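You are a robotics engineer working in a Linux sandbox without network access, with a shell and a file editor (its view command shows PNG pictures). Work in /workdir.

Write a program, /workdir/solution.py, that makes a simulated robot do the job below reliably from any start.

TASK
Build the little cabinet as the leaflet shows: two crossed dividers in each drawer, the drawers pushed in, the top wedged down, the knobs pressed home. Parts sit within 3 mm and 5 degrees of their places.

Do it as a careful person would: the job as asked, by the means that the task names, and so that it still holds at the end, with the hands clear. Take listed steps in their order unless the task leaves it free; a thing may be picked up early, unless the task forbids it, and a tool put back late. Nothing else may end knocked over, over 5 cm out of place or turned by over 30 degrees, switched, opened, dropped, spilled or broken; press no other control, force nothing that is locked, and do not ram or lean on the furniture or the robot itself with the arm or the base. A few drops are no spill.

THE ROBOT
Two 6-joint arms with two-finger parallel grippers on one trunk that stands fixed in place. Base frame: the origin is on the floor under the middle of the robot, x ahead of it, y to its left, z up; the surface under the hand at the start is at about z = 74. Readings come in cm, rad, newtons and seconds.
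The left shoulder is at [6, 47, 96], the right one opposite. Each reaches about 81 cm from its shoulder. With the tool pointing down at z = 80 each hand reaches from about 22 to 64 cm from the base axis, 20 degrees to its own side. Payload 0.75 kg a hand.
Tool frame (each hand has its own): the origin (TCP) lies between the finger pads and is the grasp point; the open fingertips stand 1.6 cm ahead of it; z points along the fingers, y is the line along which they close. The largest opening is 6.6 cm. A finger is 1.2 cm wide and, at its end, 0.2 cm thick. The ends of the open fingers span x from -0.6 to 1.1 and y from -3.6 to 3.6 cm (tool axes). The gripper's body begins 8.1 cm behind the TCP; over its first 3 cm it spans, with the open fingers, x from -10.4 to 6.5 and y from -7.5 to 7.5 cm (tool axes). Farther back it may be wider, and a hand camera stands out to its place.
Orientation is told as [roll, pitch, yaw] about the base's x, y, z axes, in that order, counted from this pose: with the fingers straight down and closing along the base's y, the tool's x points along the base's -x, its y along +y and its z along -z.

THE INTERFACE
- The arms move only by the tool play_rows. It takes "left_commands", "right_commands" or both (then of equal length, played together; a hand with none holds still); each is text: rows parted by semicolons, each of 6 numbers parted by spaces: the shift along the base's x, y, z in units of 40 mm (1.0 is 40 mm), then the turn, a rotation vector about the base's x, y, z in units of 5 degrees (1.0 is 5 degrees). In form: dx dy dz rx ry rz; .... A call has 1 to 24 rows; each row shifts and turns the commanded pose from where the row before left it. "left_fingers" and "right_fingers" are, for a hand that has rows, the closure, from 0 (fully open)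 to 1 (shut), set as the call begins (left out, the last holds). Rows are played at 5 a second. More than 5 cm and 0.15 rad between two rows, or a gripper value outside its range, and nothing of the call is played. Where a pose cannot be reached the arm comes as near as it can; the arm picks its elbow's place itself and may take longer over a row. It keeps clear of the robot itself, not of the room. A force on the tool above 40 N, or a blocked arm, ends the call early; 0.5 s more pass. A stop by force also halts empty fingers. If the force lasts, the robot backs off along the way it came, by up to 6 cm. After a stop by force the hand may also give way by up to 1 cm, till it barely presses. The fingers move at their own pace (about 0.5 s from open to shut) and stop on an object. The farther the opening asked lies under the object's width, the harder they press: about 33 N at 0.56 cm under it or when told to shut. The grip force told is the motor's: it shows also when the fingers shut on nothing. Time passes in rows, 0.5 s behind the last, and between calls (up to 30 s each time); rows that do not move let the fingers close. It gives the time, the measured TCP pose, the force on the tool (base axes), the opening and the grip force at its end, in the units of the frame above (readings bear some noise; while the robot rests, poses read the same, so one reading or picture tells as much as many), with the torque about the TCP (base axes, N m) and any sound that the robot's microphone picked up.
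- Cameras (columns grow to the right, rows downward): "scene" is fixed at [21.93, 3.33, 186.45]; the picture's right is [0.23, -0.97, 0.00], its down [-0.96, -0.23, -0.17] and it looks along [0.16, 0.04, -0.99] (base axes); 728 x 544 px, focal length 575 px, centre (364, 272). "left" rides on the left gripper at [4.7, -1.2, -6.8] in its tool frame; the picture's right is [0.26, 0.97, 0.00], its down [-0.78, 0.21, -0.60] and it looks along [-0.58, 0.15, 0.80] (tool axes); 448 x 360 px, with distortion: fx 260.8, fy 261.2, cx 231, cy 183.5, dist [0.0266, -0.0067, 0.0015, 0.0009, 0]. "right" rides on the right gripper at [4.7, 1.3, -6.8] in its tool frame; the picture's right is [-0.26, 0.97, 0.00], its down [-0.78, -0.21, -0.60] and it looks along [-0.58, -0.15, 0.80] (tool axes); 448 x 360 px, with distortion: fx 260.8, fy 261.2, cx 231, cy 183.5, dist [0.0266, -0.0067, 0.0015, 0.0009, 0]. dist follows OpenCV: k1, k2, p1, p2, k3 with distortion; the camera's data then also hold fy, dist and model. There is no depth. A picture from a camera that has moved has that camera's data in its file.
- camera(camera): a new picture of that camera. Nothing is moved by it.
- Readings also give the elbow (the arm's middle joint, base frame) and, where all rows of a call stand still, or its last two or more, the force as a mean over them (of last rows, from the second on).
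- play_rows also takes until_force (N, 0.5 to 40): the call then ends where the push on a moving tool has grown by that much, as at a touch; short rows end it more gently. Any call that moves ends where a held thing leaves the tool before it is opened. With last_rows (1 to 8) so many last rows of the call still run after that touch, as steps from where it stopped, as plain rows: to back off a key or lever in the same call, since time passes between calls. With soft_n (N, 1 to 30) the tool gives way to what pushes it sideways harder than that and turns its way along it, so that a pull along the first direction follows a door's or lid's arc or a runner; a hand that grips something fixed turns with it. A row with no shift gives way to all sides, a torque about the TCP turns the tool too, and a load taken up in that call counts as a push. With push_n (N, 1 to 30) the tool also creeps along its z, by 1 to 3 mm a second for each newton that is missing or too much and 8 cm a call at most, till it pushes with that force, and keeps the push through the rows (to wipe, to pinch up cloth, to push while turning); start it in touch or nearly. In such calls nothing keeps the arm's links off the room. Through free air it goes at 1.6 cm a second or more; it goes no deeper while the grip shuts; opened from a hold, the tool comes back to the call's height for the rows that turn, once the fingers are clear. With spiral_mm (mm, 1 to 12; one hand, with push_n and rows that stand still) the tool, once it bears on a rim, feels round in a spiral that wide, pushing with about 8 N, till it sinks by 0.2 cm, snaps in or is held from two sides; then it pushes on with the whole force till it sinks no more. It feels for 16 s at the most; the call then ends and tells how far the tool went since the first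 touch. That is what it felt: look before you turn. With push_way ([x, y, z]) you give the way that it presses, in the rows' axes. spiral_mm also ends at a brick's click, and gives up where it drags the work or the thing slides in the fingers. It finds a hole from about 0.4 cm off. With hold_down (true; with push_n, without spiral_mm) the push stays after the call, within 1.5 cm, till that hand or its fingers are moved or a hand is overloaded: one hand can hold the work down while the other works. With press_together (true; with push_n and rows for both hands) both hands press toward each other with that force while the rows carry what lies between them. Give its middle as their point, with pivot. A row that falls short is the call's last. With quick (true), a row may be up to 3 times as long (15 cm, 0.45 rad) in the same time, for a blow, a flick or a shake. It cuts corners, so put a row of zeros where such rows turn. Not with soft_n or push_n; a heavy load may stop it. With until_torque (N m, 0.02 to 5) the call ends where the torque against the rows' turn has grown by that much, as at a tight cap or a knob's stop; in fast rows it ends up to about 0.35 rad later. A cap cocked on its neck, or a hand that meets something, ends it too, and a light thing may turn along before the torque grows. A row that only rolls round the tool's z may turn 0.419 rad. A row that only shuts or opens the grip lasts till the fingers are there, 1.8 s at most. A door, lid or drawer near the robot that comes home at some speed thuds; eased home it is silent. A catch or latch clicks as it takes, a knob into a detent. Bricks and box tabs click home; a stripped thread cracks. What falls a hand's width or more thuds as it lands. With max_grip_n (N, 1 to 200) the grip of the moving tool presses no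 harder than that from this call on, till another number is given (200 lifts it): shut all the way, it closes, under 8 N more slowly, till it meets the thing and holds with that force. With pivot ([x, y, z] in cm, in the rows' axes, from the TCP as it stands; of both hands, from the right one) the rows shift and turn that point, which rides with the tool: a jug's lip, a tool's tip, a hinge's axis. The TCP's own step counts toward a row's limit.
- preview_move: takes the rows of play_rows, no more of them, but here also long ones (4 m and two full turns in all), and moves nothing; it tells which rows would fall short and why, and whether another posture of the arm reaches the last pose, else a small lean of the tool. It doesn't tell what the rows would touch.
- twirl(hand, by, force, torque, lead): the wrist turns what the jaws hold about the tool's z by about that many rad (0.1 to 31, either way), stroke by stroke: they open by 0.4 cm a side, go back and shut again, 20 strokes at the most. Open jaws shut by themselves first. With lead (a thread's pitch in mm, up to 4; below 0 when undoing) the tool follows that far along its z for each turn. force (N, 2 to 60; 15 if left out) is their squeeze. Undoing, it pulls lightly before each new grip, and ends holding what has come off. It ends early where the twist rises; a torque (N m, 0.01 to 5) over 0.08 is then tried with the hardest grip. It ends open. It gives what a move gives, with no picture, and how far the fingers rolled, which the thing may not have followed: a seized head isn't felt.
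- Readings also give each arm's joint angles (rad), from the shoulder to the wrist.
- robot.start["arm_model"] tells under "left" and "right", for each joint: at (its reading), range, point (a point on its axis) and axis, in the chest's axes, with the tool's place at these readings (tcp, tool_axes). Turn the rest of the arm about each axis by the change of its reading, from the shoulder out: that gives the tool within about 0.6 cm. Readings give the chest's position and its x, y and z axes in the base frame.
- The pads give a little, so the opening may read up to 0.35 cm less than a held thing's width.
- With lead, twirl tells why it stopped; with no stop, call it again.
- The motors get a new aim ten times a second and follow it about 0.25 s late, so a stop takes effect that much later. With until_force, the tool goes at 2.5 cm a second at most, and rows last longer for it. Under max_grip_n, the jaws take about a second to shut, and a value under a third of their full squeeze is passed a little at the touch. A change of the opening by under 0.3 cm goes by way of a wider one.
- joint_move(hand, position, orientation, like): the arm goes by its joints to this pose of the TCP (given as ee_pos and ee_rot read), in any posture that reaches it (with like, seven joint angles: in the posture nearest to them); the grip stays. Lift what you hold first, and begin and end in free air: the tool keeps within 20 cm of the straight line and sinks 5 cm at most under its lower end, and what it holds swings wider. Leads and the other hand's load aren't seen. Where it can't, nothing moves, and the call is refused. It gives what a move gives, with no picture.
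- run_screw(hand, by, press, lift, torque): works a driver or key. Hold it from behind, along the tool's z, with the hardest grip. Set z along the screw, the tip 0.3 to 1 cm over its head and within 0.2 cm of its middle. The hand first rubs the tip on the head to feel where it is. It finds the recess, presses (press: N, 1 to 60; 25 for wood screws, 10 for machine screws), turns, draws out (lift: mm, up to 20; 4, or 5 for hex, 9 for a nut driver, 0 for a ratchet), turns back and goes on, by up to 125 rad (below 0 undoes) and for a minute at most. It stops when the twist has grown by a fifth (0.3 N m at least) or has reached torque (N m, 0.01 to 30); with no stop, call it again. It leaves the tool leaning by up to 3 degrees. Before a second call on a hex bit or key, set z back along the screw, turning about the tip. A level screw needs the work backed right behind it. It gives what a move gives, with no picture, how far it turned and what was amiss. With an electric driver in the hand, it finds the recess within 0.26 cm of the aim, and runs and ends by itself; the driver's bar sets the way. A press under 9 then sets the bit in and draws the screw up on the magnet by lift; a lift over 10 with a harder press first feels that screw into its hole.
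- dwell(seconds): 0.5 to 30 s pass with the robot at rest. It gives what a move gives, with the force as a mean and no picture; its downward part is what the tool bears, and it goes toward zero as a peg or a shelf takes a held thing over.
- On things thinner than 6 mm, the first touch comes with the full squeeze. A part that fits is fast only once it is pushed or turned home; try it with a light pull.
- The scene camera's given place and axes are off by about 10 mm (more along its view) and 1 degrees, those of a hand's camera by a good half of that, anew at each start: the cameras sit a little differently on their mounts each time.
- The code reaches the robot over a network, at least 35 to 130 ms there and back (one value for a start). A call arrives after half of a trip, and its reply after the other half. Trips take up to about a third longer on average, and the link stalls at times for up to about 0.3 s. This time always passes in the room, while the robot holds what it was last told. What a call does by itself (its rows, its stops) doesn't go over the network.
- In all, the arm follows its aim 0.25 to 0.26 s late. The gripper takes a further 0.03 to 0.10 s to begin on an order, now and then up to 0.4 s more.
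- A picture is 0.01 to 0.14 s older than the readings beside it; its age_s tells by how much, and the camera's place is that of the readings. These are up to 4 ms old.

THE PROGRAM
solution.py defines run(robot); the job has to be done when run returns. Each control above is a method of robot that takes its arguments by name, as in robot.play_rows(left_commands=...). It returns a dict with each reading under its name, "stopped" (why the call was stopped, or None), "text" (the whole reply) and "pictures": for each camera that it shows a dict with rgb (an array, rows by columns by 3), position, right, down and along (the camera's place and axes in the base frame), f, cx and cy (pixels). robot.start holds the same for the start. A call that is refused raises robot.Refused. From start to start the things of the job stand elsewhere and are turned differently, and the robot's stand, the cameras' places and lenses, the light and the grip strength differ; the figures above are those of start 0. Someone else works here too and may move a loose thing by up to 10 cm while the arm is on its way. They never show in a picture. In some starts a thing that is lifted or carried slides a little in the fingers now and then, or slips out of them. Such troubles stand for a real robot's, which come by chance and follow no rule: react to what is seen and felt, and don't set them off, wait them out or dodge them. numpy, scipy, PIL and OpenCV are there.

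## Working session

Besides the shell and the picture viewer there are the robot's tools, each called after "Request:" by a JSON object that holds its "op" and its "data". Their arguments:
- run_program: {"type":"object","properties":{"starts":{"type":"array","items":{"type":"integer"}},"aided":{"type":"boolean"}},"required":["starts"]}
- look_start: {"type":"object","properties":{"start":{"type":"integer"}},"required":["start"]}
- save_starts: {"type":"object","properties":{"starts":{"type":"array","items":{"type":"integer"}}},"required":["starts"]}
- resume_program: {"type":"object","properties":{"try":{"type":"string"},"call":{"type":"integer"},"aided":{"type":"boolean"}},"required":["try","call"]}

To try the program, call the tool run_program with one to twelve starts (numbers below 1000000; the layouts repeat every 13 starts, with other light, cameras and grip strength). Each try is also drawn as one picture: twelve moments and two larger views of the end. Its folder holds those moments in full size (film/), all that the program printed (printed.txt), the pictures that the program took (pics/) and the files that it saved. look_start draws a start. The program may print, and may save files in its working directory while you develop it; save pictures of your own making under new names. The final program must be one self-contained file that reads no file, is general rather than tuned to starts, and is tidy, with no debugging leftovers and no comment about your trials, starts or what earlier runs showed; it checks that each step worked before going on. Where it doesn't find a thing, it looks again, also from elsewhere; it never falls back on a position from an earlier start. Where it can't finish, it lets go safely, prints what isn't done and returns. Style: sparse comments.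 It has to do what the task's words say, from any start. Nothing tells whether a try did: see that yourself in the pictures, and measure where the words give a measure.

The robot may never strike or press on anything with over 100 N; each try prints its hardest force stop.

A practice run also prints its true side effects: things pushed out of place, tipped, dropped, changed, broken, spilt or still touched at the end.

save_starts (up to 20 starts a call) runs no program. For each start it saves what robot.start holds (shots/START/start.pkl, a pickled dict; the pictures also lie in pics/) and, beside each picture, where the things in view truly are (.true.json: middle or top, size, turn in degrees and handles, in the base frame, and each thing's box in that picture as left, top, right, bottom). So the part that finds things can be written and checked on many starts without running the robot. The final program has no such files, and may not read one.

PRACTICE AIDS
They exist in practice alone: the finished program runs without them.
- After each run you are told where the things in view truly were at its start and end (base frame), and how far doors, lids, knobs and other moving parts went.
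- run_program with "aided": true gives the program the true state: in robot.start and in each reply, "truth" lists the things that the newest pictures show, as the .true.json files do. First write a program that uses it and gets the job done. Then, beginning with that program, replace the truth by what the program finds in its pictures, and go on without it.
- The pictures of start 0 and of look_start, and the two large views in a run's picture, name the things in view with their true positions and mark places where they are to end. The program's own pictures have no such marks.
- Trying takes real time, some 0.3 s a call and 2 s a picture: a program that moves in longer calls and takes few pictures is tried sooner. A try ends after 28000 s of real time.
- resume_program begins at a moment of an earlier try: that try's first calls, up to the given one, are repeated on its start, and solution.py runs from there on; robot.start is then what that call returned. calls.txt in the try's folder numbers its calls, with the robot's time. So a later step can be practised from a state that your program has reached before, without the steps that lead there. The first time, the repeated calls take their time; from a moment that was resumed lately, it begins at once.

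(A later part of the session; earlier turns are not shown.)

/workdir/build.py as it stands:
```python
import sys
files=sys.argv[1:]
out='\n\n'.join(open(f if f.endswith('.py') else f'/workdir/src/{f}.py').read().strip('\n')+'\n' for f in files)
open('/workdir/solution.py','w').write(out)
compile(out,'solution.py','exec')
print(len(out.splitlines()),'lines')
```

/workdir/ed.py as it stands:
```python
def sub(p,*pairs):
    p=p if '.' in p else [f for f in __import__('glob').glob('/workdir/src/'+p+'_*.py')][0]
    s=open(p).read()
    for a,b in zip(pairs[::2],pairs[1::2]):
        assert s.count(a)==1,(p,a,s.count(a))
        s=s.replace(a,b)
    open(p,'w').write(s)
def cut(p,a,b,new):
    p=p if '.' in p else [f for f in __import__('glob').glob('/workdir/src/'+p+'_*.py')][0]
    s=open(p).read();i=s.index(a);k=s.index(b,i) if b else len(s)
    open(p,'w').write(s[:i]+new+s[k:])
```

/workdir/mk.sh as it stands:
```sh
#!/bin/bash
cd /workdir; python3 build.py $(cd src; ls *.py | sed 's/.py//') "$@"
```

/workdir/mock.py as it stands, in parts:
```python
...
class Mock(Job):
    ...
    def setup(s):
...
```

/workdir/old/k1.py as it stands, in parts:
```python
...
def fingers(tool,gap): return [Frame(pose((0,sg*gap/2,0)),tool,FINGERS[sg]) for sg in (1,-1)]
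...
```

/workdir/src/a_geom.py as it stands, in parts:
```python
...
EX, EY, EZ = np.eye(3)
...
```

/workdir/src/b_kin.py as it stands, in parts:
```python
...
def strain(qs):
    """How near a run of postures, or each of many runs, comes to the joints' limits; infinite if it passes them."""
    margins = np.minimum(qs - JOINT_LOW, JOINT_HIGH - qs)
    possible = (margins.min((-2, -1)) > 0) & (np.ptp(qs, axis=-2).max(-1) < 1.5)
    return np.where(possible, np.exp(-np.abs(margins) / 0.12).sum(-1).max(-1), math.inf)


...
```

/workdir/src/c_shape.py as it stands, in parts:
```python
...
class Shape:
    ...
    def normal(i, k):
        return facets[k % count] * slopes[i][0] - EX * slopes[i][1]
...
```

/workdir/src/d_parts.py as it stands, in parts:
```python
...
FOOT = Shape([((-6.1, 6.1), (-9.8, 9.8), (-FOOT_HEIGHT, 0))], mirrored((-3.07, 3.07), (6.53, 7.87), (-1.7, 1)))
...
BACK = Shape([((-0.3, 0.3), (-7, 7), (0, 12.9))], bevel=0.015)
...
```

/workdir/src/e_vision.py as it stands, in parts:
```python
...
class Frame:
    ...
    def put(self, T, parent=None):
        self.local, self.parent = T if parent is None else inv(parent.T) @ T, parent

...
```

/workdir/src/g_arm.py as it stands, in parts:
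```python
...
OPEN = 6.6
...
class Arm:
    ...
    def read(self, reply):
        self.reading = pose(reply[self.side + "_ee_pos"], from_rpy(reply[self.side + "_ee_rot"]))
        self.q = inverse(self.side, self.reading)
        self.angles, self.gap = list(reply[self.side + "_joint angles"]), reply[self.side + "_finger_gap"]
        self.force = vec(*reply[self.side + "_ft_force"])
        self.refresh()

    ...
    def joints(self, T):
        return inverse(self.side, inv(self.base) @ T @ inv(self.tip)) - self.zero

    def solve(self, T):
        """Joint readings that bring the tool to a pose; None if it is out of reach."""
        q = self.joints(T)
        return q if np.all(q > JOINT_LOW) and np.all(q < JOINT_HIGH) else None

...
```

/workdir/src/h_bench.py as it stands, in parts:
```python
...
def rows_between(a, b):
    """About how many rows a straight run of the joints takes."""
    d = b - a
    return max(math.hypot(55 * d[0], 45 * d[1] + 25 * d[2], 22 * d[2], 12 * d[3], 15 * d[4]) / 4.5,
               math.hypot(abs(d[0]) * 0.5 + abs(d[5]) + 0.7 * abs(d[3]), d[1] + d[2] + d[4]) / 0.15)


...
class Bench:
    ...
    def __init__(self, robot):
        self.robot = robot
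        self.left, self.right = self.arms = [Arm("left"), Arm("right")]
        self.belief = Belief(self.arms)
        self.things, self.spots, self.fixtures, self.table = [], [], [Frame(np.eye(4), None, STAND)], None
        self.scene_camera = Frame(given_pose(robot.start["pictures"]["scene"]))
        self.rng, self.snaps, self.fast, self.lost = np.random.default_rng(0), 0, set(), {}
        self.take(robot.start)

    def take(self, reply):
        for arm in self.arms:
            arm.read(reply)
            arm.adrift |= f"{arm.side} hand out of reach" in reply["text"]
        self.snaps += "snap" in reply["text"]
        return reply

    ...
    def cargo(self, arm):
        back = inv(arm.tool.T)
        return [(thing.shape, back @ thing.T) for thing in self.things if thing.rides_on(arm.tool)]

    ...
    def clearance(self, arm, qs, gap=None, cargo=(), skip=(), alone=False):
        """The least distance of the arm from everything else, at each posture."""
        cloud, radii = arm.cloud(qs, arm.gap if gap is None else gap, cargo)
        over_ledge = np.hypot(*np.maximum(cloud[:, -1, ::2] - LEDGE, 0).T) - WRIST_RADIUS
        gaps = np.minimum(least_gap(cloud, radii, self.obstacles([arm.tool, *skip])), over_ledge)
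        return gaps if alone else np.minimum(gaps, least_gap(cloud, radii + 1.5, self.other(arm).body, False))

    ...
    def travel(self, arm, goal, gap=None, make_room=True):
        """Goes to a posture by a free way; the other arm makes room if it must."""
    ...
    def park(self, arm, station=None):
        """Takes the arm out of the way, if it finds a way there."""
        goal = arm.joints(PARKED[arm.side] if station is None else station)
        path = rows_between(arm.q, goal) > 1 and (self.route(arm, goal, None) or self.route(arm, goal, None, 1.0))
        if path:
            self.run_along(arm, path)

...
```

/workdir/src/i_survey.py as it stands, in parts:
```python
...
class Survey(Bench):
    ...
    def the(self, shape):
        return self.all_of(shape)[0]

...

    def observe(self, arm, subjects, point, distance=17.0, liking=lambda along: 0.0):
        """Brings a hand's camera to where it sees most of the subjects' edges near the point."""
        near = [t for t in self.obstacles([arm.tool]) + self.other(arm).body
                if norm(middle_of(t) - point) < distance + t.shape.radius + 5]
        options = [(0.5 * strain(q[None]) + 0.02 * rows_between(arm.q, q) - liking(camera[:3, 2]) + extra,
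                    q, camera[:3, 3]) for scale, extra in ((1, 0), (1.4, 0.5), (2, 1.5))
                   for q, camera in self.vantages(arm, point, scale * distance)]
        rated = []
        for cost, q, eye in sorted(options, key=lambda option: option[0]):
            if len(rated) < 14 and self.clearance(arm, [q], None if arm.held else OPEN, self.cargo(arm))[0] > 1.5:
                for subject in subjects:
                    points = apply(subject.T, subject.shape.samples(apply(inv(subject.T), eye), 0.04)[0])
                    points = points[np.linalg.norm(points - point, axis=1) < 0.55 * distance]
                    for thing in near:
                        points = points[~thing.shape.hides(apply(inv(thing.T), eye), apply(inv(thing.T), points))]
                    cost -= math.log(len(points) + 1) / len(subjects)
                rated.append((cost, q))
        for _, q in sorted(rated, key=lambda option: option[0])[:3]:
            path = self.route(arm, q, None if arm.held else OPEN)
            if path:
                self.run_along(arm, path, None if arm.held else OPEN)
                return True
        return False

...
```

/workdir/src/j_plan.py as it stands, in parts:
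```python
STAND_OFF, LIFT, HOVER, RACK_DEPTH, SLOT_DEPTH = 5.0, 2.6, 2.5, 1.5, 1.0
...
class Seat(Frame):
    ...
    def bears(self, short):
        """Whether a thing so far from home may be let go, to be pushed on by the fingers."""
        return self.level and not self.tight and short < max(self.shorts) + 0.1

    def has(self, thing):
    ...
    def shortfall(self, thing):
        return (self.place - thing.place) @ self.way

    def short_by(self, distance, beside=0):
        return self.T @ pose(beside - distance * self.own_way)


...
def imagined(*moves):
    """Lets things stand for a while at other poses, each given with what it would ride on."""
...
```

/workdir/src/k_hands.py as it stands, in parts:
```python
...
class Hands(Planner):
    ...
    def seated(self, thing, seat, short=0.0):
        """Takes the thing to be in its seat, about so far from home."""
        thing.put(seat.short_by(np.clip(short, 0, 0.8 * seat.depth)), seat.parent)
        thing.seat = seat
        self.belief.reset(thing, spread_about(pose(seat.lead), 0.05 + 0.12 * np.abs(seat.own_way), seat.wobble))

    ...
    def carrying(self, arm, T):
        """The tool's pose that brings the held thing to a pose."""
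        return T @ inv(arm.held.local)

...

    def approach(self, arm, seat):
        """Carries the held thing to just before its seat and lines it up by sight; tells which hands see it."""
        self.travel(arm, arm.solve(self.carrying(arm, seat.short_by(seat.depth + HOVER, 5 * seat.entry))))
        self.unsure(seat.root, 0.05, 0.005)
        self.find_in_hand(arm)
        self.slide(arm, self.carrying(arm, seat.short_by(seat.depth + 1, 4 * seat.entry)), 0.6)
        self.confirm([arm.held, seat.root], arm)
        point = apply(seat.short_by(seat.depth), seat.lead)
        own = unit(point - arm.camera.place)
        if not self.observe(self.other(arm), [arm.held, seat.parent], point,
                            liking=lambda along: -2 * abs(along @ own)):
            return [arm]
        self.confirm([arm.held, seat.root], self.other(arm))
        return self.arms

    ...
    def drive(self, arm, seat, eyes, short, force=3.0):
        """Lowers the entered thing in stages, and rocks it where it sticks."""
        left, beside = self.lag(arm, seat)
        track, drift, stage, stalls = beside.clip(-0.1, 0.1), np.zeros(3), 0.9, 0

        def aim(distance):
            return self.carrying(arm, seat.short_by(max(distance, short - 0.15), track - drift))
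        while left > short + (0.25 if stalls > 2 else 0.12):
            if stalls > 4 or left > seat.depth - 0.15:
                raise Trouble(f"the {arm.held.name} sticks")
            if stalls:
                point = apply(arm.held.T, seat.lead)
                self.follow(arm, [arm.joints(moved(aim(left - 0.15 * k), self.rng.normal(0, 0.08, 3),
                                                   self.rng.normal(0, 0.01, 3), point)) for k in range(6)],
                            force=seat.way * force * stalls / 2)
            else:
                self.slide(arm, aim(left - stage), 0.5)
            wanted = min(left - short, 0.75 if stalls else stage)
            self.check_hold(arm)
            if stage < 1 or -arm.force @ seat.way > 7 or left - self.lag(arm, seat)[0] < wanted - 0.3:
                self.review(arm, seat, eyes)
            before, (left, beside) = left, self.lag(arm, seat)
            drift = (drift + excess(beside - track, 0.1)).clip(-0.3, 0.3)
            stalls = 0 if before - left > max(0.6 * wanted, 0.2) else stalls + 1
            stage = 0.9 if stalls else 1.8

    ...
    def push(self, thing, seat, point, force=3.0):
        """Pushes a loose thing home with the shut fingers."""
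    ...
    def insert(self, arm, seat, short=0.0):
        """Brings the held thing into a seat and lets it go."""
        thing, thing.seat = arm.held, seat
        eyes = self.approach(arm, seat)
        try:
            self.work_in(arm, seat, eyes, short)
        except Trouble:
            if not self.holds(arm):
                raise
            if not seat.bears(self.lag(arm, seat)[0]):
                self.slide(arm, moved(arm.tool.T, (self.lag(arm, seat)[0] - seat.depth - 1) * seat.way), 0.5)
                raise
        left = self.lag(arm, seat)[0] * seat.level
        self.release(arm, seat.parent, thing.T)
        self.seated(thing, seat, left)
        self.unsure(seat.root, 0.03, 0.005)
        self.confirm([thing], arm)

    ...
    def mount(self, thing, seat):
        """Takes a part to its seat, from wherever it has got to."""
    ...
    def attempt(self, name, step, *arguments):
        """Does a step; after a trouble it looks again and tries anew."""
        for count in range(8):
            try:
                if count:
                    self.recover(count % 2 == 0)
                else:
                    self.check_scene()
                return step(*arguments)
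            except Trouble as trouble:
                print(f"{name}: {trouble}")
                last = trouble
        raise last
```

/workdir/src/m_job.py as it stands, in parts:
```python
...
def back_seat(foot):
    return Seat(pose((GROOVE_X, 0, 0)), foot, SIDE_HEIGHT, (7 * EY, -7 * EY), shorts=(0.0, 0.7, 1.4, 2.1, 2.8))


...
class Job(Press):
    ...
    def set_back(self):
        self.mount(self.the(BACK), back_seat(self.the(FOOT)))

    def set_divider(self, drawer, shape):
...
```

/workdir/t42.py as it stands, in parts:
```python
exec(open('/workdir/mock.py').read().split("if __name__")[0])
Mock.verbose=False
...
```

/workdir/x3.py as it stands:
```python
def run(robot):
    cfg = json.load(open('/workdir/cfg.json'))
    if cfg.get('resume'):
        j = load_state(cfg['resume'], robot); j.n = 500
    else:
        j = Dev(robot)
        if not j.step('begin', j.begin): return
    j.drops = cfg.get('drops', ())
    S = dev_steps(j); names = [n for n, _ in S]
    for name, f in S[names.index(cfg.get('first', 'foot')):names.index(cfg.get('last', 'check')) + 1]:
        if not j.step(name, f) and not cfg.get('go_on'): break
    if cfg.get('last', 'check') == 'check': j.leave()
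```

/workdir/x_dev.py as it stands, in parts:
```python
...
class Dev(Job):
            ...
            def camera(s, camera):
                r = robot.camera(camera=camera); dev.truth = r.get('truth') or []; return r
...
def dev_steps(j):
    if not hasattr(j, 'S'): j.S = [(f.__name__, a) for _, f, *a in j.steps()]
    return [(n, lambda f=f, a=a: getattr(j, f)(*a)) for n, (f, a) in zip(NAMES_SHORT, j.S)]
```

```bash
cd /workdir && cat > e_2.py <<'E'
from ed import *
sub('i', '''    def observe(self, arm, subjects, point, distance=17.0, liking=lambda along: 0.0):
        """Brings a hand's camera to where it sees most of the subjects' edges near the point."""
''', '''    def stays_clear(self, arm, q, sweep):
        """Whether a posture is free, now and while the other arm goes through a sweep of postures."""
        other = self.other(arm)
        for posture, margin in [(other.q, 1.5)] + [(posture, 0.8) for posture in sweep]:
            with other.imagined(posture):
                if self.clearance(arm, [q], None if arm.held else OPEN, self.cargo(arm))[0] <= margin:
                    return False
        return True

    def observe(self, arm, subjects, point, distance=17.0, liking=lambda along: 0.0, sweep=()):
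        """Brings a hand's camera to where it sees most of the subjects' edges near the point."""
''')
sub('i', """            if len(rated) < 14 and self.clearance(arm, [q], None if arm.held else OPEN, self.cargo(arm))[0] > 1.5:
""", """            if len(rated) < 14 and self.stays_clear(arm, q, sweep):
""")
sub('i', """        options = [(0.5 * strain(q[None]) + 0.02 * rows_between(arm.q, q) - liking(camera[:3, 2]) + extra,
                    q, camera[:3, 3]) for scale, extra in ((1, 0), (1.4, 0.5), (2, 1.5))
""", """        options = [(0.5 * strain(q[None]) + 0.02 * rows_between(arm.q, q) - liking(camera[:3, 2]) + extra
                    + self.whim @ camera[:3, 2], q, camera[:3, 3]) for scale, extra in ((1, 0), (1.4, 0.5), (2, 1.5))
""")
sub('h', """        self.take(robot.start)
""", """        self.whim = np.zeros(3)
        self.take(robot.start)
""")
sub('k', '''        """Does a step; after a trouble it looks again and tries anew."""
        for count in range(8):
            try:
''', '''        """Does a step; after a trouble it looks again, in time from other sides, and tries anew."""
        for count in range(10):
            self.whim = self.rng.normal(0, 0.6, 3) * (count > 1)
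            try:
''')
sub('k', '''    def approach(self, arm, seat):
        """Carries the held thing to just before its seat and lines it up by sight; tells which hands see it."""
        self.travel(arm, arm.solve(self.carrying(arm, seat.short_by(seat.depth + HOVER, 5 * seat.entry))))
''', '''    def approach(self, arm, seat, short):
        """Carries the held thing to just before its seat and lines it up by sight; tells which hands see it."""
        goals = [arm.solve(self.carrying(arm, seat.short_by(seat.depth + ahead, 5 * seat.entry)))
                 for ahead in (HOVER, 0.6 * HOVER)]
        self.travel(arm, next((goal for goal in goals if goal is not None), None))
''')
sub('k', '''        if not self.observe(self.other(arm), [arm.held, seat.parent], point,
                            liking=lambda along: -2 * abs(along @ own)):
            return [arm]
''', '''        sweep = [arm.joints(self.carrying(arm, seat.short_by(left))) for left in np.arange(short, seat.depth, 2.5)]
        if not self.observe(self.other(arm), [arm.held, seat.parent], point,
                            liking=lambda along: -2 * abs(along @ own), sweep=sweep):
            self.park(self.other(arm))
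            return [arm]
''')
sub('k', "eyes = self.approach(arm, seat)", "eyes = self.approach(arm, seat, short)")
sub('k', "            if stalls > 4 or left > seat.depth - 0.15:\n", "            if stalls > 4 or (stalls > 1 and seat.bears(left)) or left > seat.depth - 0.15:\n")
sub('j', '''        """Whether a thing so far from home may be let go, to be pushed on by the fingers."""
        return self.level and not self.tight and short < max(self.shorts) + 0.1
''', '''        """Whether a thing so far from home may be let go, to sink home or to be pushed on by the fingers."""
        return any(self.shorts) and short < max(self.shorts) + (0.1 if self.level else 1.0)
''')
sub('m', '''        self.mount(self.the(BACK), back_seat(self.the(FOOT)))
''', '''        back, seat = self.the(BACK), back_seat(self.the(FOOT))
        self.mount(back, seat)
        if seat.shortfall(back) > 0.6:
            self.push(back, seat, BACK.high * EZ)
''')
E
python3 e_2.py && grep -n "approach(\|\.tight\|bears(" src/*.py && cat mall.sh && cat src/l_press.py
```

```text
src/j_plan.py:102:        self.depth, self.shorts, self.own_way, self.tight = depth, shorts, way, tight
src/j_plan.py:115:    def bears(self, short):
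src/j_plan.py:197:            return cost + (0.15 * max(0, SNAP_FORCE - arm.strength(run[0], seat.way)) if seat.tight else 0)
src/k_hands.py:197:    def approach(self, arm, seat, short):
src/k_hands.py:259:            if stalls > 4 or (stalls > 1 and seat.bears(left)) or left > seat.depth - 0.15:
src/k_hands.py:293:            self.slide(arm, self.carrying(arm, seat.short_by(left + 0.4 * (not seat.bears(left)), track - drift)), 0.3)
src/k_hands.py:294:            if stalls > 4 or seat.bears(left) or left > seat.depth - 0.15:
src/k_hands.py:354:        eyes = self.approach(arm, seat, short)
src/k_hands.py:360:            if not seat.bears(self.lag(arm, seat)[0]):
src/l_press.py:66:        if not seat.tight:
#!/bin/bash
cd /workdir; echo "$@" | tr ' ' '\n' | xargs -P 2 -I{} sh -c 'timeout 500 python3 -u mock.py {} > v/mock{}.txt 2>&1'
for n in "$@"; do grep '!!\|Error' v/mock$n.txt; tail -n 1 v/mock$n.txt | sed 's/longd:l0.. short:l0.. //g' | cut -c1-420; done
class Press(Hands):
    """Presses the knobs home while the other hand holds the cabinet down."""

    @contextlib.contextmanager
    def held_down(self, arm, way):
        """Keeps the cabinet from sliding or tipping; gives the arm's commanded posture for a push along the way."""
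        top, other = self.the(TOP), self.other(arm)
        ahead = other.joints(moved(other.tool.T, (0.5 if other.held else 2) * way))
        pressing = other.command(ahead, 0, min(SNAP_FORCE, other.strength(ahead, way)) * way)

        def answer(push):
            return -HOLD_DOWN * EZ - COUNTER * push * way

        def crowding(q):
            """The robot also stops two hands whose commanded poses would meet."""
            gaps = 0
            for own, others in ((q, ahead), (arm.command(q, 0, answer(SNAP_FORCE)), pressing)):
                with other.imagined(others):
                    gaps += least_gap(*arm.cloud([own], 0), other.body, False)[0]
            return 2 * FAR - gaps + self.rng.uniform(0, 0.5)
        points = [vec(-3.7, y * np.sign(SHOULDER[arm.side][1]), TOP_THICKNESS) for y in (1, 3.5)]
        plan = self.plan_push(top, Seat(top.local, top.parent), points, [arm], 1.15 * answer(SNAP_FORCE), crowding)
        if plan is None:
            raise Trouble("no hand can hold the cabinet down")
        self.face(top, -EZ, plan, False)
        self.touch(top, -EZ, plan)
        q = arm.q
        try:
            self.play({arm: [arm.command(q, 0, share * answer(0)) for share in (0.2, 0.4, 0.6, 0.8, 1, 1)]})
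            yield lambda push: arm.command(q, 0, answer(push))
        finally:
            self.withdraw(arm, -EZ)

    def bear(self, arm, thing, way, bracing):
        """Presses ever harder, as far as the arm can, till the thing snaps home."""
        start, aside, snaps, other = arm.tool.T, np.zeros(3), self.snaps, self.other(arm)

        def strayed():
            return apply(arm.tool.T, FINGER_TIP) - apply(start, FINGER_TIP)

        def in_line():
            return arm.joints(moved(start, way * np.clip(strayed() @ way, 0, 0.6)))
        try:
            for force in np.linspace(5, min(SNAP_FORCE, 1.05 * arm.strength(arm.q, way)), 8):
                aside -= 4 * (strayed() - way * (strayed() @ way))
                self.play({arm: [arm.command(in_line(), 0, force * way + aside)] * 2, other: [bracing(force)] * 2})
                if self.snaps > snaps or norm(strayed()) > 1.1:
                    break
            self.play({arm: [arm.command(arm.q, 0)] * 3, other: [bracing(0)] * 3})
            if arm.held:
                self.follow(arm, [in_line()] * 2, force=2 * way)
        finally:
            self.unsure(self.the(FOOT), 0.1, 0.01)
            if self.snaps > snaps:
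                self.fast.add(thing)

    def lean(self, arm, seat, beside):
        """Lays the knob's peg lightly against the drawer; tells where the joints' readings then put the fingertips."""
        self.dip(arm, seat, beside, 0.3)
        self.follow(arm, [arm.joints(self.carrying(arm, seat.short_by(seat.depth - 0.3, beside)))] * 4,
                    force=4 * seat.way)
        return arm.read_tip()

    def work_in(self, arm, seat, eyes, short):
        """A peg sinks too little into its hole for that to be seen, so its depth is felt from the drawer's front."""
        if not seat.tight:
            return super().work_in(arm, seat, eyes, short)
        self.slide(arm, self.carrying(arm, seat.short_by(seat.depth + 0.6, 0.9 * EY)), 0.5)
        self.seated(seat.parent, seat.parent.seat)
        front = self.lean(arm, seat, 0.9 * EY)
        self.review(arm, seat, eyes)
        self.slide(arm, moved(arm.tool.T, -0.5 * seat.way), 0.5)
        seat.drifts.clear()

        def enters(beside):
            sunk = (self.lean(arm, seat, beside) - front) @ seat.way > 0.13
            if not sunk:
                self.review(arm, seat, eyes)
            return sunk
        self.peck(arm, seat, enters)
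        # A peg that has gone in must not be pulled at, whatever ends the pressing.
        with contextlib.suppress(Trouble), self.held_down(self.other(arm), seat.way) as bracing:
            self.bear(arm, arm.held, seat.way, bracing)
        if (arm.read_tip() - front) @ seat.way < 0.3:
            raise Trouble("the knob does not enter")

    def plan_press(self, knob, seat):
        return self.plan_push(knob, seat, [KNOB_HEAD], self.arms, SNAP_FORCE * seat.way)

    def press(self, knob, seat):
        """Presses a knob home with the shut fingers."""
        if any(arm.adrift for arm in self.arms):
            self.recover(False)
        plan = self.plan_press(knob, seat)
        if plan is None:
            raise Trouble("no hand reaches the knob to press it")
        arm = plan.arm
        self.face(knob, seat.own_way, plan)
        with self.held_down(self.other(arm), seat.way) as bracing:
            self.touch(knob, seat.own_way, plan)
            try:
                self.bear(arm, knob, seat.way, bracing)
            finally:
                self.withdraw(arm, seat.way)
        if knob not in self.fast:
            raise Trouble("the knob does not snap home")
        self.seated(knob, seat)
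        self.confirm([knob], arm)
```

```bash
cd /workdir && ./mk.sh x_dev.py x3.py >/dev/null; cat mock.py | head -90; python3 -m pyflakes solution.py 2>&1 | head
```

```text
exec(open('/workdir/dev.py').read())
KNOBS={0:[(50.6,-24),(36,-42.3),(40,13.2)],1:[(72.3,-22.4),(49,-30),(44,-42)],2:[(45,-23.5),(59.5,-33),(51.2,-41.8)],3:[(66.5,-10.5),(38.9,-38.7),(61,-31.8)],4:[(47.9,-33),(72,-30),(35,-37)],
 5:[(65,-19.7),(55.5,-22.6),(49.7,-24)],6:[(62,-38.2),(38,-40.7),(34,-48)],7:[(68.9,-32.7),(62.5,-41.5),(49,-48)],8:[(31.2,-51.8),(23.7,-3),(36.3,-46.8)],9:[(64.4,-28.6),(42.7,-33),(55,-40)],10:[(32.2,-40.2),(38,-43),(63,-15)],11:[(50,-24),(42,-33),(35,-34)],12:[(60,-24.8),(35,-32.2),(55,-35)]}
WEDGES={9:[(32.7,-47.8,5),(46.4,-49.4,9)]}
class FakeRobot:
    def __init__(s,n): s.start=start(n)
class Mock(Job):
    verbose=True
    def __init__(s,n):
        s.n=n;s.t=0;s.calls=0;s.pics=0;s.worst=9;s.trace=[]
        super().__init__(FakeRobot(n))
    def place_joints(s,arm,T):
        arm.q=inverse(arm.side,T);arm.refresh();s.t+=2
    def follow(s,arm,qs,gap=None,force=(0,0,0)):
        s.t+=0.2*len(qs)+0.6;s.calls+=1
        if gap is not None:
            arm.gap=gap if gap>0 else s._w
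        arm.q=np.array(qs[-1]);arm.refresh()
    def play(s,aims,gap=None): s.t+=1
    def bear(s,arm,thing,way,*a):
        if arm.held: s.slide(arm,moved(arm.tool.T,0.4*way))
        s.trace.append(('F',arm.side[0],arm.strength(arm.q,way)))
        if arm.strength(arm.q,way)>20: s.fast.add(thing)
    def tell(s,what,thing,plan,T):
        if s.verbose: print('    %s %s %s cost %.2f lean %.0f short %.1f'%(what,thing.name,plan.arm.side,plan.cost,math.acos(min(1,-T[2,2]))/DEG,plan.short),'tip',apply(plan.grip.T,FINGER_TIP).round(1),'z',plan.grip.T[:3,2].round(1),'x',plan.grip.T[:3,0].round(1))
        s.trace.append((what+thing.name,plan.arm.side[0],plan.cost))
    def grasp(s,thing,plan):
        s._w=plan.grip.width;s.tell('',thing,plan,thing.T@plan.like@plan.grip.T)
        super().grasp(thing,plan);s._w=0
    def face(s,thing,way,plan,*a):
        super().face(thing,way,plan,*a)
        if plan: s.tell('push',thing,plan,thing.T@plan.grip.T)
        return plan
    def find_in_hand(s,arm): return 0
    def learn(s,views,near=False): return {t:1.0 for t in s.things}
    def lean(s,arm,seat,beside):
        p=super().lean(arm,seat,beside);return p-0.3*seat.way*(beside[1]>0.8)
    def search_about(s,site): pass
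    def look(s,*arms):
        s.pics+=len(arms);s.views=[];return {t:1.0 for t in s.things}
    def setup(s):
        for arm in s.arms: s.place_joints(arm,PARKED[arm.side])
        n=s.n;W=[]
        for t in truth(n):
            x,y,z=t['centre'];a=(t['yaw']+90)*DEG;nm=t['name']
            M=None
            if nm=='cabinet foot': M=[part(FOOT)]
            if nm=='cabinet top': M=[part(TOP)]
            if nm=='drawer box': M=[part(DRAWER)]
            if nm=='tusk wedge': W.append((x,y,t['yaw']))
            if nm=='cabinet back':
                M=panel_rack();y+=6.2;a=0;s.add(part(KNOB_BLOCK,flat(x-15,y-16.5,74)),spread(0.1,0.01))
            if M:
                M[0].local=flat(x,y,0,a)@M[0].local
                for m in M: s.add(m,spread(0.1,0.01))
        for x,y,a in WEDGES.get(n,W): s.add(part(WEDGE,flat(x,y,74,(a+180)*DEG)),spread(0.1,0.01))
        for x,y in KNOBS[n]: s.add(part(KNOB,flat(x,y,0)@RESTS[KNOB][0]),spread(0.1,0.01))
        x,y,z=[t for t in truth(n) if t['name']=='long divider'][0]['centre']
        M=divider_rack();M[0].local=flat(x+11.22,y,74)
        for m in M: s.add(m,spread(0.1,0.01))
        R=s.the(PANEL_RACK).place;edge=R[0]-27.3
        s.table=(FIELD[...,0]>edge)&(FIELD[...,1]>-45)&(FIELD[...,0]<75)
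        s.fixtures.append(Frame(np.eye(4),None,Shape(pieces=[[(x+0.25*r,y+R[1]+13.5,74+r) for x,y in((R[0]+19,7),(R[0]+19,50),(90,7),(90,50)) for r in(0,30)]])))
if __name__=='__main__':
  Mock.verbose='-q' not in sys.argv
  for n in [int(a) for a in sys.argv[1:] if a.isdigit()]:
    m=Mock(n);m.setup();t00=time.time()
    for name,f in dev_steps(m):
        t=time.time();t0=m.t
        try: f()
        except Trouble as e: print('  !!',name,e);break
        if m.verbose: print('  ',name,'cpu %.1f sim %.0f'%(time.time()-t,m.t-t0))
    F=m.the(FOOT);print(n,'site',F.place[:2].round(0),round(yaw_of(F.T)/DEG),'sim %.0f cpu %.0f'%(m.t,time.time()-t00),' '.join('%s:%s%.1f'%(a.replace(' ','')[:5],b,c) for a,b,c in m.trace))
python3.13: No module named pyflakes
```

```bash
cd /workdir && cat > mock2.py <<'E'
src=open('/workdir/mock.py').read().split("if __name__=='__main__':")[0]
exec(src)
class M2(Mock):
    def observe(s,*a,**k):
        r=super().observe(*a,**k)
        if k.get('sweep') and not r: print('   no observer for',a[1][0].name)
        return r
    def set_back(s):
        super().set_back()
        back, seat = s.the(BACK), back_seat(s.the(FOOT))
        back.put(seat.short_by(1.0),seat.parent)
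        try: s.push(back, seat, BACK.high * EZ); print('pushed',seat.shortfall(back))
        except Trouble as e: print('push',e)
        s.seated(back,seat)
Mock.verbose=False
n=int(sys.argv[1]);m=M2(n);m.setup();t00=time.time()
for name,f in dev_steps(m):
    try: f()
    except Trouble as e: print('  !!',name,e);break
print(n,'done',round(time.time()-t00))
E
(OMP_NUM_THREADS=1 timeout 150 python3 -u mock2.py 5 & OMP_NUM_THREADS=1 timeout 150 python3 -u mock2.py 12; wait)
```

```text
pushed 0.0
pushed 0.0
   no observer for long divider
   no observer for short divider
   no observer for long divider
   no observer for short divider
12 done 61
5 done 64
```

```bash
cd /workdir && sed -i "s/if k.get('sweep') and not r: print('   no observer for',a\[1\]\[0\].name)/if k.get('sweep') and not r: print('   no observer for',a[1][0].name, 'without sweep:', super().observe(*a,**{**k,'sweep':()}))/; s/    try: f()/    if 'drawer' in name: break\n    try: f()/" mock2.py && (OMP_NUM_THREADS=1 timeout 100 python3 -u mock2.py 5 & OMP_NUM_THREADS=1 timeout 100 python3 -u mock2.py 12; wait); ./mk.sh; python3 -c "
import ast;s=open('solution.py').read();ast.parse(s);print(max(map(len,s.splitlines())),len(s.splitlines()))"; diff solution.py final_1350.py | grep -c '^[<>]'; grep -n "pickle\|open(\|truth" solution.py; cp solution.py final_1508.py
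```

```text
pushed 0.0
pushed 0.0
   no observer for long divider without sweep: False
   no observer for short divider without sweep: False
12 done 28
   no observer for long divider without sweep: False
   no observer for short divider without sweep: False
5 done 30
3078 lines
120 3078
49
```

Request:
{"op": "run_program", "data": {"starts": [210,211,212,213]}}

```text
start 210: the program ran to its end; ended at 1792 s after 1028 calls; force stops 0; side effects: none; picture: runs/051_start210/film.png
truly, at the start (base frame, cm): cabinet foot middle [45.1, 6.9, 75.1], turned -82.0 degrees; cabinet side middle [51.3, -7.9, 83.7], turned -90.0 degrees; cabinet side middle [51.3, -14.1, 83.7], turned -90.0 degrees; cabinet back middle [51.3, -19.7, 81.0], turned 0.0 degrees; cabinet top middle [34.2, -15.9, 76.0], turned -87.0 degrees; tusk wedge middle [62.3, -24.1, 74.6], turned 17.0 degrees; tusk wedge middle [62.6, 10.8, 74.6], turned -61.0 degrees; drawer box middle [31.8, 26.3, 75.8], turned -81.0 degrees; long divider middle [30.6, 44.0, 76.1], turned -90.0 degrees; short divider middle [35.0, 44.0, 76.1], turned -90.0 degrees; drawer box middle [44.8, 25.9, 75.8], turned -86.0 degrees; long divider middle [39.6, 44.0, 76.1], turned -90.0 degrees; short divider middle [44.0, 44.0, 76.1], turned -90.0 degrees; drawer box middle [60.5, 27.6, 75.8], turned -91.0 degrees; long divider middle [48.6, 44.0, 76.1], turned -90.0 degrees; short divider middle [53.0, 44.0, 76.1], turned -90.0 degrees
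truly, at the end (base frame, cm): cabinet foot middle [45.8, 7.1, 75.1], turned -90.0 degrees; cabinet side middle [45.9, 13.8, 83.7], turned -90.0 degrees; cabinet side middle [45.8, 0.2, 83.7], turned -90.0 degrees; cabinet top middle [45.8, 7.0, 91.2], turned -90.0 degrees; tusk wedge middle [45.8, 14.4, 91.0], turned 89.0 degrees; tusk wedge middle [45.7, -0.5, 91.0], turned -91.0 degrees; drawer box middle [45.4, 7.1, 78.0], turned -90.0 degrees; drawer box middle [45.4, 7.0, 87.2], turned -90.0 degrees; drawer box middle [45.4, 7.1, 82.6], turned -90.0 degrees; drawer knob middle [39.9, 7.0, 87.5], turned -59.0 degrees; drawer knob middle [39.9, 7.1, 82.9], turned 95.0 degrees; drawer knob middle [40.0, 7.1, 78.2], turned -90.0 degrees; small frame middle [35.3, -83.0, 76.3], turned -90.0 degrees
bottom drawer: a move failed: stopped in row 11 (left hand): the held thing left the tool; the commanded pose is now the measured one
top drawer: a move failed: stopped in row 8 (left hand): the held thing left the tool; the commanded pose is now the measured one
top knob: the knob does not snap home
top knob: the knob does not snap home
The cabinet is built.

start 211: the program ran to its end; ended at 1484 s after 948 calls; force stops 0; side effects: none; picture: runs/051_start211/film.png
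truly, at the start (base frame, cm): cabinet foot middle [46.5, 4.1, 75.1], turned -24.0 degrees; cabinet side middle [51.3, -12.9, 83.7], turned -90.0 degrees; cabinet side middle [51.3, -19.1, 83.7], turned -90.0 degrees; cabinet back middle [51.3, -24.7, 81.0], turned 0.0 degrees; cabinet top middle [35.2, -18.8, 76.0], turned -92.0 degrees; tusk wedge middle [30.3, -48.2, 74.6], turned -16.0 degrees; tusk wedge middle [53.9, -38.2, 74.6], turned 92.0 degrees; drawer box middle [30.5, 23.7, 75.8], turned -91.0 degrees; long divider middle [30.6, 39.0, 76.1], turned -90.0 degrees; short divider middle [35.0, 39.0, 76.1], turned -90.0 degrees; drawer box middle [43.2, 23.4, 75.8], turned -85.0 degrees; long divider middle [39.6, 39.0, 76.1], turned -90.0 degrees; short divider middle [44.0, 39.0, 76.1], turned -90.0 degrees; drawer box middle [60.9, 23.8, 75.8], turned -91.0 degrees; long divider middle [48.6, 39.0, 76.1], turned -90.0 degrees; short divider middle [53.0, 39.0, 76.1], turned -90.0 degrees
truly, at the end (base frame, cm): cabinet foot middle [43.6, 3.6, 75.1], turned -92.0 degrees; cabinet side middle [43.8, 10.4, 83.7], turned -92.0 degrees; cabinet side middle [43.4, -3.3, 83.7], turned -92.0 degrees; cabinet top middle [43.6, 3.6, 91.2], turned -92.0 degrees; tusk wedge middle [43.3, -3.8, 91.0], turned -92.0 degrees; tusk wedge middle [43.8, 11.0, 91.0], turned 88.0 degrees; drawer box middle [43.1, 3.6, 78.0], turned -92.0 degrees; drawer box middle [43.2, 3.7, 82.6], turned -92.0 degrees; drawer box middle [43.2, 3.7, 87.2], turned -92.0 degrees; drawer knob middle [37.8, 3.9, 87.5], turned -75.0 degrees; drawer knob middle [37.7, 3.8, 78.3], turned -87.0 degrees; drawer knob middle [37.8, 3.9, 82.8], turned -92.0 degrees
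left wedge: the wedge has been moved
bottom knob: the knob does not snap home
The cabinet is built.

start 212: the program ran to its end; ended at 1446 s after 926 calls; force stops 0; side effects: none; picture: runs/051_start212/film.png
truly, at the start (base frame, cm): cabinet foot middle [42.3, 7.9, 75.1], turned 63.0 degrees; cabinet side middle [51.3, -7.8, 83.7], turned -90.0 degrees; cabinet side middle [51.3, -14.1, 83.7], turned -90.0 degrees; cabinet back middle [51.3, -19.7, 81.0], turned 0.0 degrees; cabinet top middle [34.1, -15.0, 76.0], turned -90.0 degrees; tusk wedge middle [65.7, -19.2, 74.6], turned -130.0 degrees; tusk wedge middle [56.9, 3.7, 74.6], turned 7.0 degrees; drawer box middle [31.7, 29.1, 75.8], turned -96.0 degrees; long divider middle [30.5, 44.0, 76.1], turned -90.0 degrees; short divider middle [35.0, 44.0, 76.1], turned -90.0 degrees; drawer box middle [45.0, 27.7, 75.8], turned -89.0 degrees; long divider middle [39.5, 44.0, 76.1], turned -90.0 degrees; short divider middle [44.0, 44.0, 76.1], turned -90.0 degrees; drawer box middle [58.2, 27.5, 75.8], turned -90.0 degrees; long divider middle [48.5, 44.0, 76.1], turned -90.0 degrees; short divider middle [53.0, 44.0, 76.1], turned -90.0 degrees
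truly, at the end (base frame, cm): cabinet foot middle [45.3, 7.8, 75.1], turned 89.0 degrees; cabinet side middle [45.4, 14.7, 83.7], turned -90.0 degrees; cabinet side middle [45.3, 1.0, 83.7], turned -91.0 degrees; cabinet top middle [45.3, 7.8, 91.2], turned -91.0 degrees; tusk wedge middle [45.2, 0.4, 91.0], turned -91.0 degrees; tusk wedge middle [45.4, 15.2, 91.0], turned 90.0 degrees; drawer box middle [44.9, 7.8, 78.0], turned -90.0 degrees; drawer box middle [44.9, 7.8, 87.2], turned -91.0 degrees; drawer box middle [44.9, 7.8, 82.6], turned -90.0 degrees; drawer knob middle [39.5, 7.8, 87.5], turned 85.0 degrees; drawer knob middle [39.5, 7.8, 82.9], turned -86.0 degrees; drawer knob middle [39.5, 7.8, 78.2], turned 93.0 degrees; small frame middle [35.3, -83.0, 76.3], turned -90.0 degrees
The cabinet is built.

start 213: the program ran to its end; ended at 1381 s after 895 calls; force stops 0; side effects: none; picture: runs/051_start213/film.png
truly, at the start (base frame, cm): cabinet foot middle [41.0, 9.2, 75.1], turned -153.0 degrees; cabinet side middle [51.3, -7.8, 83.7], turned -90.0 degrees; cabinet side middle [51.3, -14.1, 83.7], turned -90.0 degrees; cabinet back middle [51.3, -19.7, 81.0], turned 0.0 degrees; cabinet top middle [32.7, -14.7, 76.0], turned -91.0 degrees; tusk wedge middle [59.3, 5.8, 74.6], turned 142.0 degrees; tusk wedge middle [63.2, -4.7, 74.6], turned 179.0 degrees; drawer box middle [34.0, 29.0, 75.8], turned -88.0 degrees; long divider middle [30.5, 44.0, 76.1], turned -90.0 degrees; short divider middle [35.0, 44.0, 76.1], turned -90.0 degrees; drawer box middle [45.5, 27.5, 75.8], turned -90.0 degrees; long divider middle [39.5, 44.0, 76.1], turned -90.0 degrees; short divider middle [44.0, 44.0, 76.1], turned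 -90.0 degrees; drawer box middle [57.4, 28.2, 75.8], turned -92.0 degrees; long divider middle [48.5, 44.0, 76.1], turned -90.0 degrees; short divider middle [53.0, 44.0, 76.1], turned -90.0 degrees
truly, at the end (base frame, cm): cabinet foot middle [42.7, 8.2, 75.1], turned 90.0 degrees; cabinet side middle [42.7, 15.0, 83.7], turned -90.0 degrees; cabinet side middle [42.8, 1.4, 83.7], turned -90.0 degrees; cabinet back middle [47.4, 8.2, 82.6], turned 90.0 degrees; cabinet top middle [42.7, 8.2, 91.2], turned -90.0 degrees; tusk wedge middle [27.8, 7.8, 74.6], turned 71.0 degrees; tusk wedge middle [66.4, 0.8, 74.6], turned 160.0 degrees; drawer box middle [42.3, 8.2, 78.0], turned -90.0 degrees; drawer box middle [42.3, 8.2, 82.6], turned -90.0 degrees; drawer knob middle [64.2, -20.9, 75.5], turned 20.0 degrees; drawer knob middle [49.2, -24.6, 75.5], turned 60.0 degrees; drawer knob middle [54.6, -22.9, 75.5], turned -70.0 degrees; small frame middle [35.3, -83.0, 76.3], turned -90.0 degrees
left side: the left side does not enter
left side: the left side does not enter
left side: the left side does not enter
left wedge: the fingers missed the wedge
left wedge: no grip brings the wedge to its place
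left wedge: no grip brings the wedge to its place
left wedge: no grip brings the wedge to its place
left wedge: no grip brings the wedge to its place
left wedge: no grip brings the wedge to its place
left wedge: no grip brings the wedge to its place
left wedge: no grip brings the wedge to its place
left wedge: no grip brings the wedge to its place
left wedge: no grip brings the wedge to its place
Not done, because no grip brings the wedge to its place: left wedge, right wedge, bottom knob, middle knob, top knob, last check
```

```bash
cd /workdir; cmp solution.py final_1508.py && echo same; ls runs/051_start213/pics | grep png | sort -n | tail -45 | tr '\n' ' '; sed -n 135,247p src/i_survey.py
```

```text
same
793_left.png 796_left.png 798_left.png 800_right.png 805_left.png 806_right.png 808_left.png 809_right.png 818_left.png 820_left.png 830_left.png 831_scene.png 836_left.png 840_left.png 842_left.png 844_left.png 847_right.png 850_left.png 851_right.png 853_left.png 854_right.png 860_left.png 861_scene.png 864_right.png 867_right.png 875_scene.png 878_left.png 881_scene.png 884_left.png 887_right.png 891_left.png 896_scene.png 899_left.png 902_scene.png 905_left.png 908_scene.png 911_left.png 914_scene.png 917_left.png 920_scene.png 923_left.png 926_scene.png 929_left.png 932_scene.png 935_left.png                 for shape in [KNOB if yaw is None else WEDGE]]

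    def note_small_parts(self, view):
        """Notes what may be loose wedges and knobs; of those noted before, it keeps what the view does not show."""
        found = self.candidates(view)
        hidden = [spot for spot in self.spots if not view.sees(middle_of(spot)[None], self.things, 2)[0]
                  and all(norm(middle_of(spot) - middle_of(other)) > 2.5 for other in found)]
        self.spots = (hidden + found)[:5 - len(self.all_of(WEDGE, KNOB))]

    def darkness(self, thing, view):
        """The share of a small part's place in the view that is as dark as such a part."""
        points = apply(thing.T, 0.4 * thing.shape.middle + 0.6 * thing.shape.skin(0.4))
        points = points[view.sees(points, [other for other in self.things if other is not thing])]
        columns, rows = view.project(points).astype(int).T
        return np.mean(view.image[rows, columns, 1] < 75) if len(points) > 10 else 0.0

    def recognise(self, view, place):
        """The small part that a close view shows about a place, or None."""
        def merit(fit, odds):
            return fit.score * odds * self.darkness(fit.shown[0], view)
        fits = []
        for shape, rests in RESTS.items():
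            for k, rest in enumerate(rests):
                for yaw in range(0, 360, 360 if abs(rest[2, 0]) > 0.9 else 30):
                    thing = part(shape, flat(*place[:2], 0, yaw * DEG) @ rest)
                    prior = lying(thing.T, 0.6, 0.15, 0.05, 0.015)
                    fit = Fit([view], [thing], self.things + [thing], [thing], prior, 2.5)
                    for twist in fit.guesses(1, 600):
                        fit.step_by(twist)
                        fits.append((fit.refine((4, 2)), 1.0 if k else 1.08))
        fits.sort(key=lambda entry: -merit(*entry))
        fits = [(fit.search(2, 600), odds) for fit, odds in fits[:6]]
        for fit, _ in sorted(fits, key=lambda entry: -merit(*entry)):
            thing, = fit.shown
            if fit.overall() > (0.55 if thing.shape is KNOB else 0.68) and self.darkness(thing, view) > 0.7:
                return thing
        return None

    def identify(self, spot):
        """Looks at a spot closely; gives the part that lies there, or None."""
        point, across, thing = middle_of(spot), spot.T[:3, 1] * (spot.shape is WEDGE), None

        def liking(along):
            return abs(along @ across) - 4 * abs(along[2] + 0.75)
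        for arm in sorted(self.arms, key=lambda arm: norm(point - SHOULDER[arm.side])):
            if arm.held is None and self.observe(arm, [spot], point, 15, liking):
                self.look(arm)
                thing = self.recognise(self.views[0], point)
                if thing:
                    self.add(thing, lying(thing.T, 0.3, 0.05, 0.02, 0.002))
                    self.learn(self.views, near=True)
                    break
        self.spots.remove(spot)
        return thing

    def find_fallen(self, thing, point):
        """Searches about a point for a large part that may lie in any way; gives the seat that it has dropped into, if
        any."""
        known = [other for other in self.things if other.root is not thing]
        seats = list(filter(None, (thing.home, thing.seat)))
        arm = min(self.arms, key=lambda arm: (arm.held is not None, norm(point - SHOULDER[arm.side])))
        side, thinnest = self.rng.normal(size=3), (thing.shape.high - thing.shape.low).argmin()
        self.look(None)
        views = [self.views[0].frozen(self.fixtures[1:])]
        for subjects, distance, liking in (
                ([], 14, lambda along: along @ side - 5 * abs(along[2] + 0.85)),
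                ([thing], 9, lambda along: 2 * abs(along @ thing.T[:3, thinnest]) - along @ side / 2)):
            target = middle_of(thing) if subjects else point
            if self.observe(arm, subjects, target, distance + 1.6 * thing.shape.radius, liking):
                self.look(arm)
                views.append(self.views[0].frozen(self.fixtures[1:]))
            match, thing.local = Fall(views, thing.shape, point, known, self.table, self.rng).best(thing.T, seats)
            self.belief.reset(thing, spread(0.2, 0.04))
        if match < 0.6:
            raise Trouble(f"the fallen {thing.name} is not to be seen")
        corners, play = thing.shape.corners, 0.45 + 0.07 * thing.shape.high[2] * (EX + EY)
        return next((seat for seat in seats if seat.parent and np.all(np.abs(
            np.sort(apply(inv(seat.T) @ thing.T, corners), 0) - np.sort(corners, 0)) < play)), None)

    def overviews(self):
        """Views of the table: from the scene camera with the arms in several places, then from the hands."""
        for stations in reversed(STATIONS):
            for side, T in stations.items():
                self.park(getattr(self, side), T)
            self.check_scene()
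            yield self.views[0]
        for x, y in itertools.product((35, 58), (-38, -14, 10, 34)):
            arm, bent = self.left if y > 0 else self.right, self.rng.normal(-4 * EZ, 1.5)
            if self.observe(arm, [], vec(x, y, TABLE) + (EX + EY) * self.rng.normal(0, 3, 3), 32, bent.dot):
                self.look(arm)
                yield self.views[0]

    def find_small_part(self, shape):
        """Searches the table till a loose wedge or knob is known."""
        views = self.overviews()
        while all(thing.parent for thing in self.all_of(shape)):
            if self.spots:
                self.identify(min(self.spots, key=lambda spot: spot.shape is not shape))
            elif view := next(views, None):
                self.note_small_parts(view)
            else:
                raise Trouble(f"no {NAMES[shape]} is to be seen")

    def vantages(self, arm, point, distance):
        """Postures from which the hand's camera looks at the point, and the camera's pose at each."""
        for heading, lean, roll in itertools.product(range(0, 360, 30), (0, 22, 44, 66), (0, 60, 180, 300)):
            if lean or not roll:
                T = pose(R=tool_axes(heading * DEG, lean * DEG, roll * DEG))
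                camera = T @ arm.camera.local
                T[:3, 3] = point - distance * camera[:3, 2] - camera[:3, 3]
                q = arm.solve(T) if camera[2, 2] < -0.15 else None
                if q is not None:
                    yield q, T @ arm.camera.local
```

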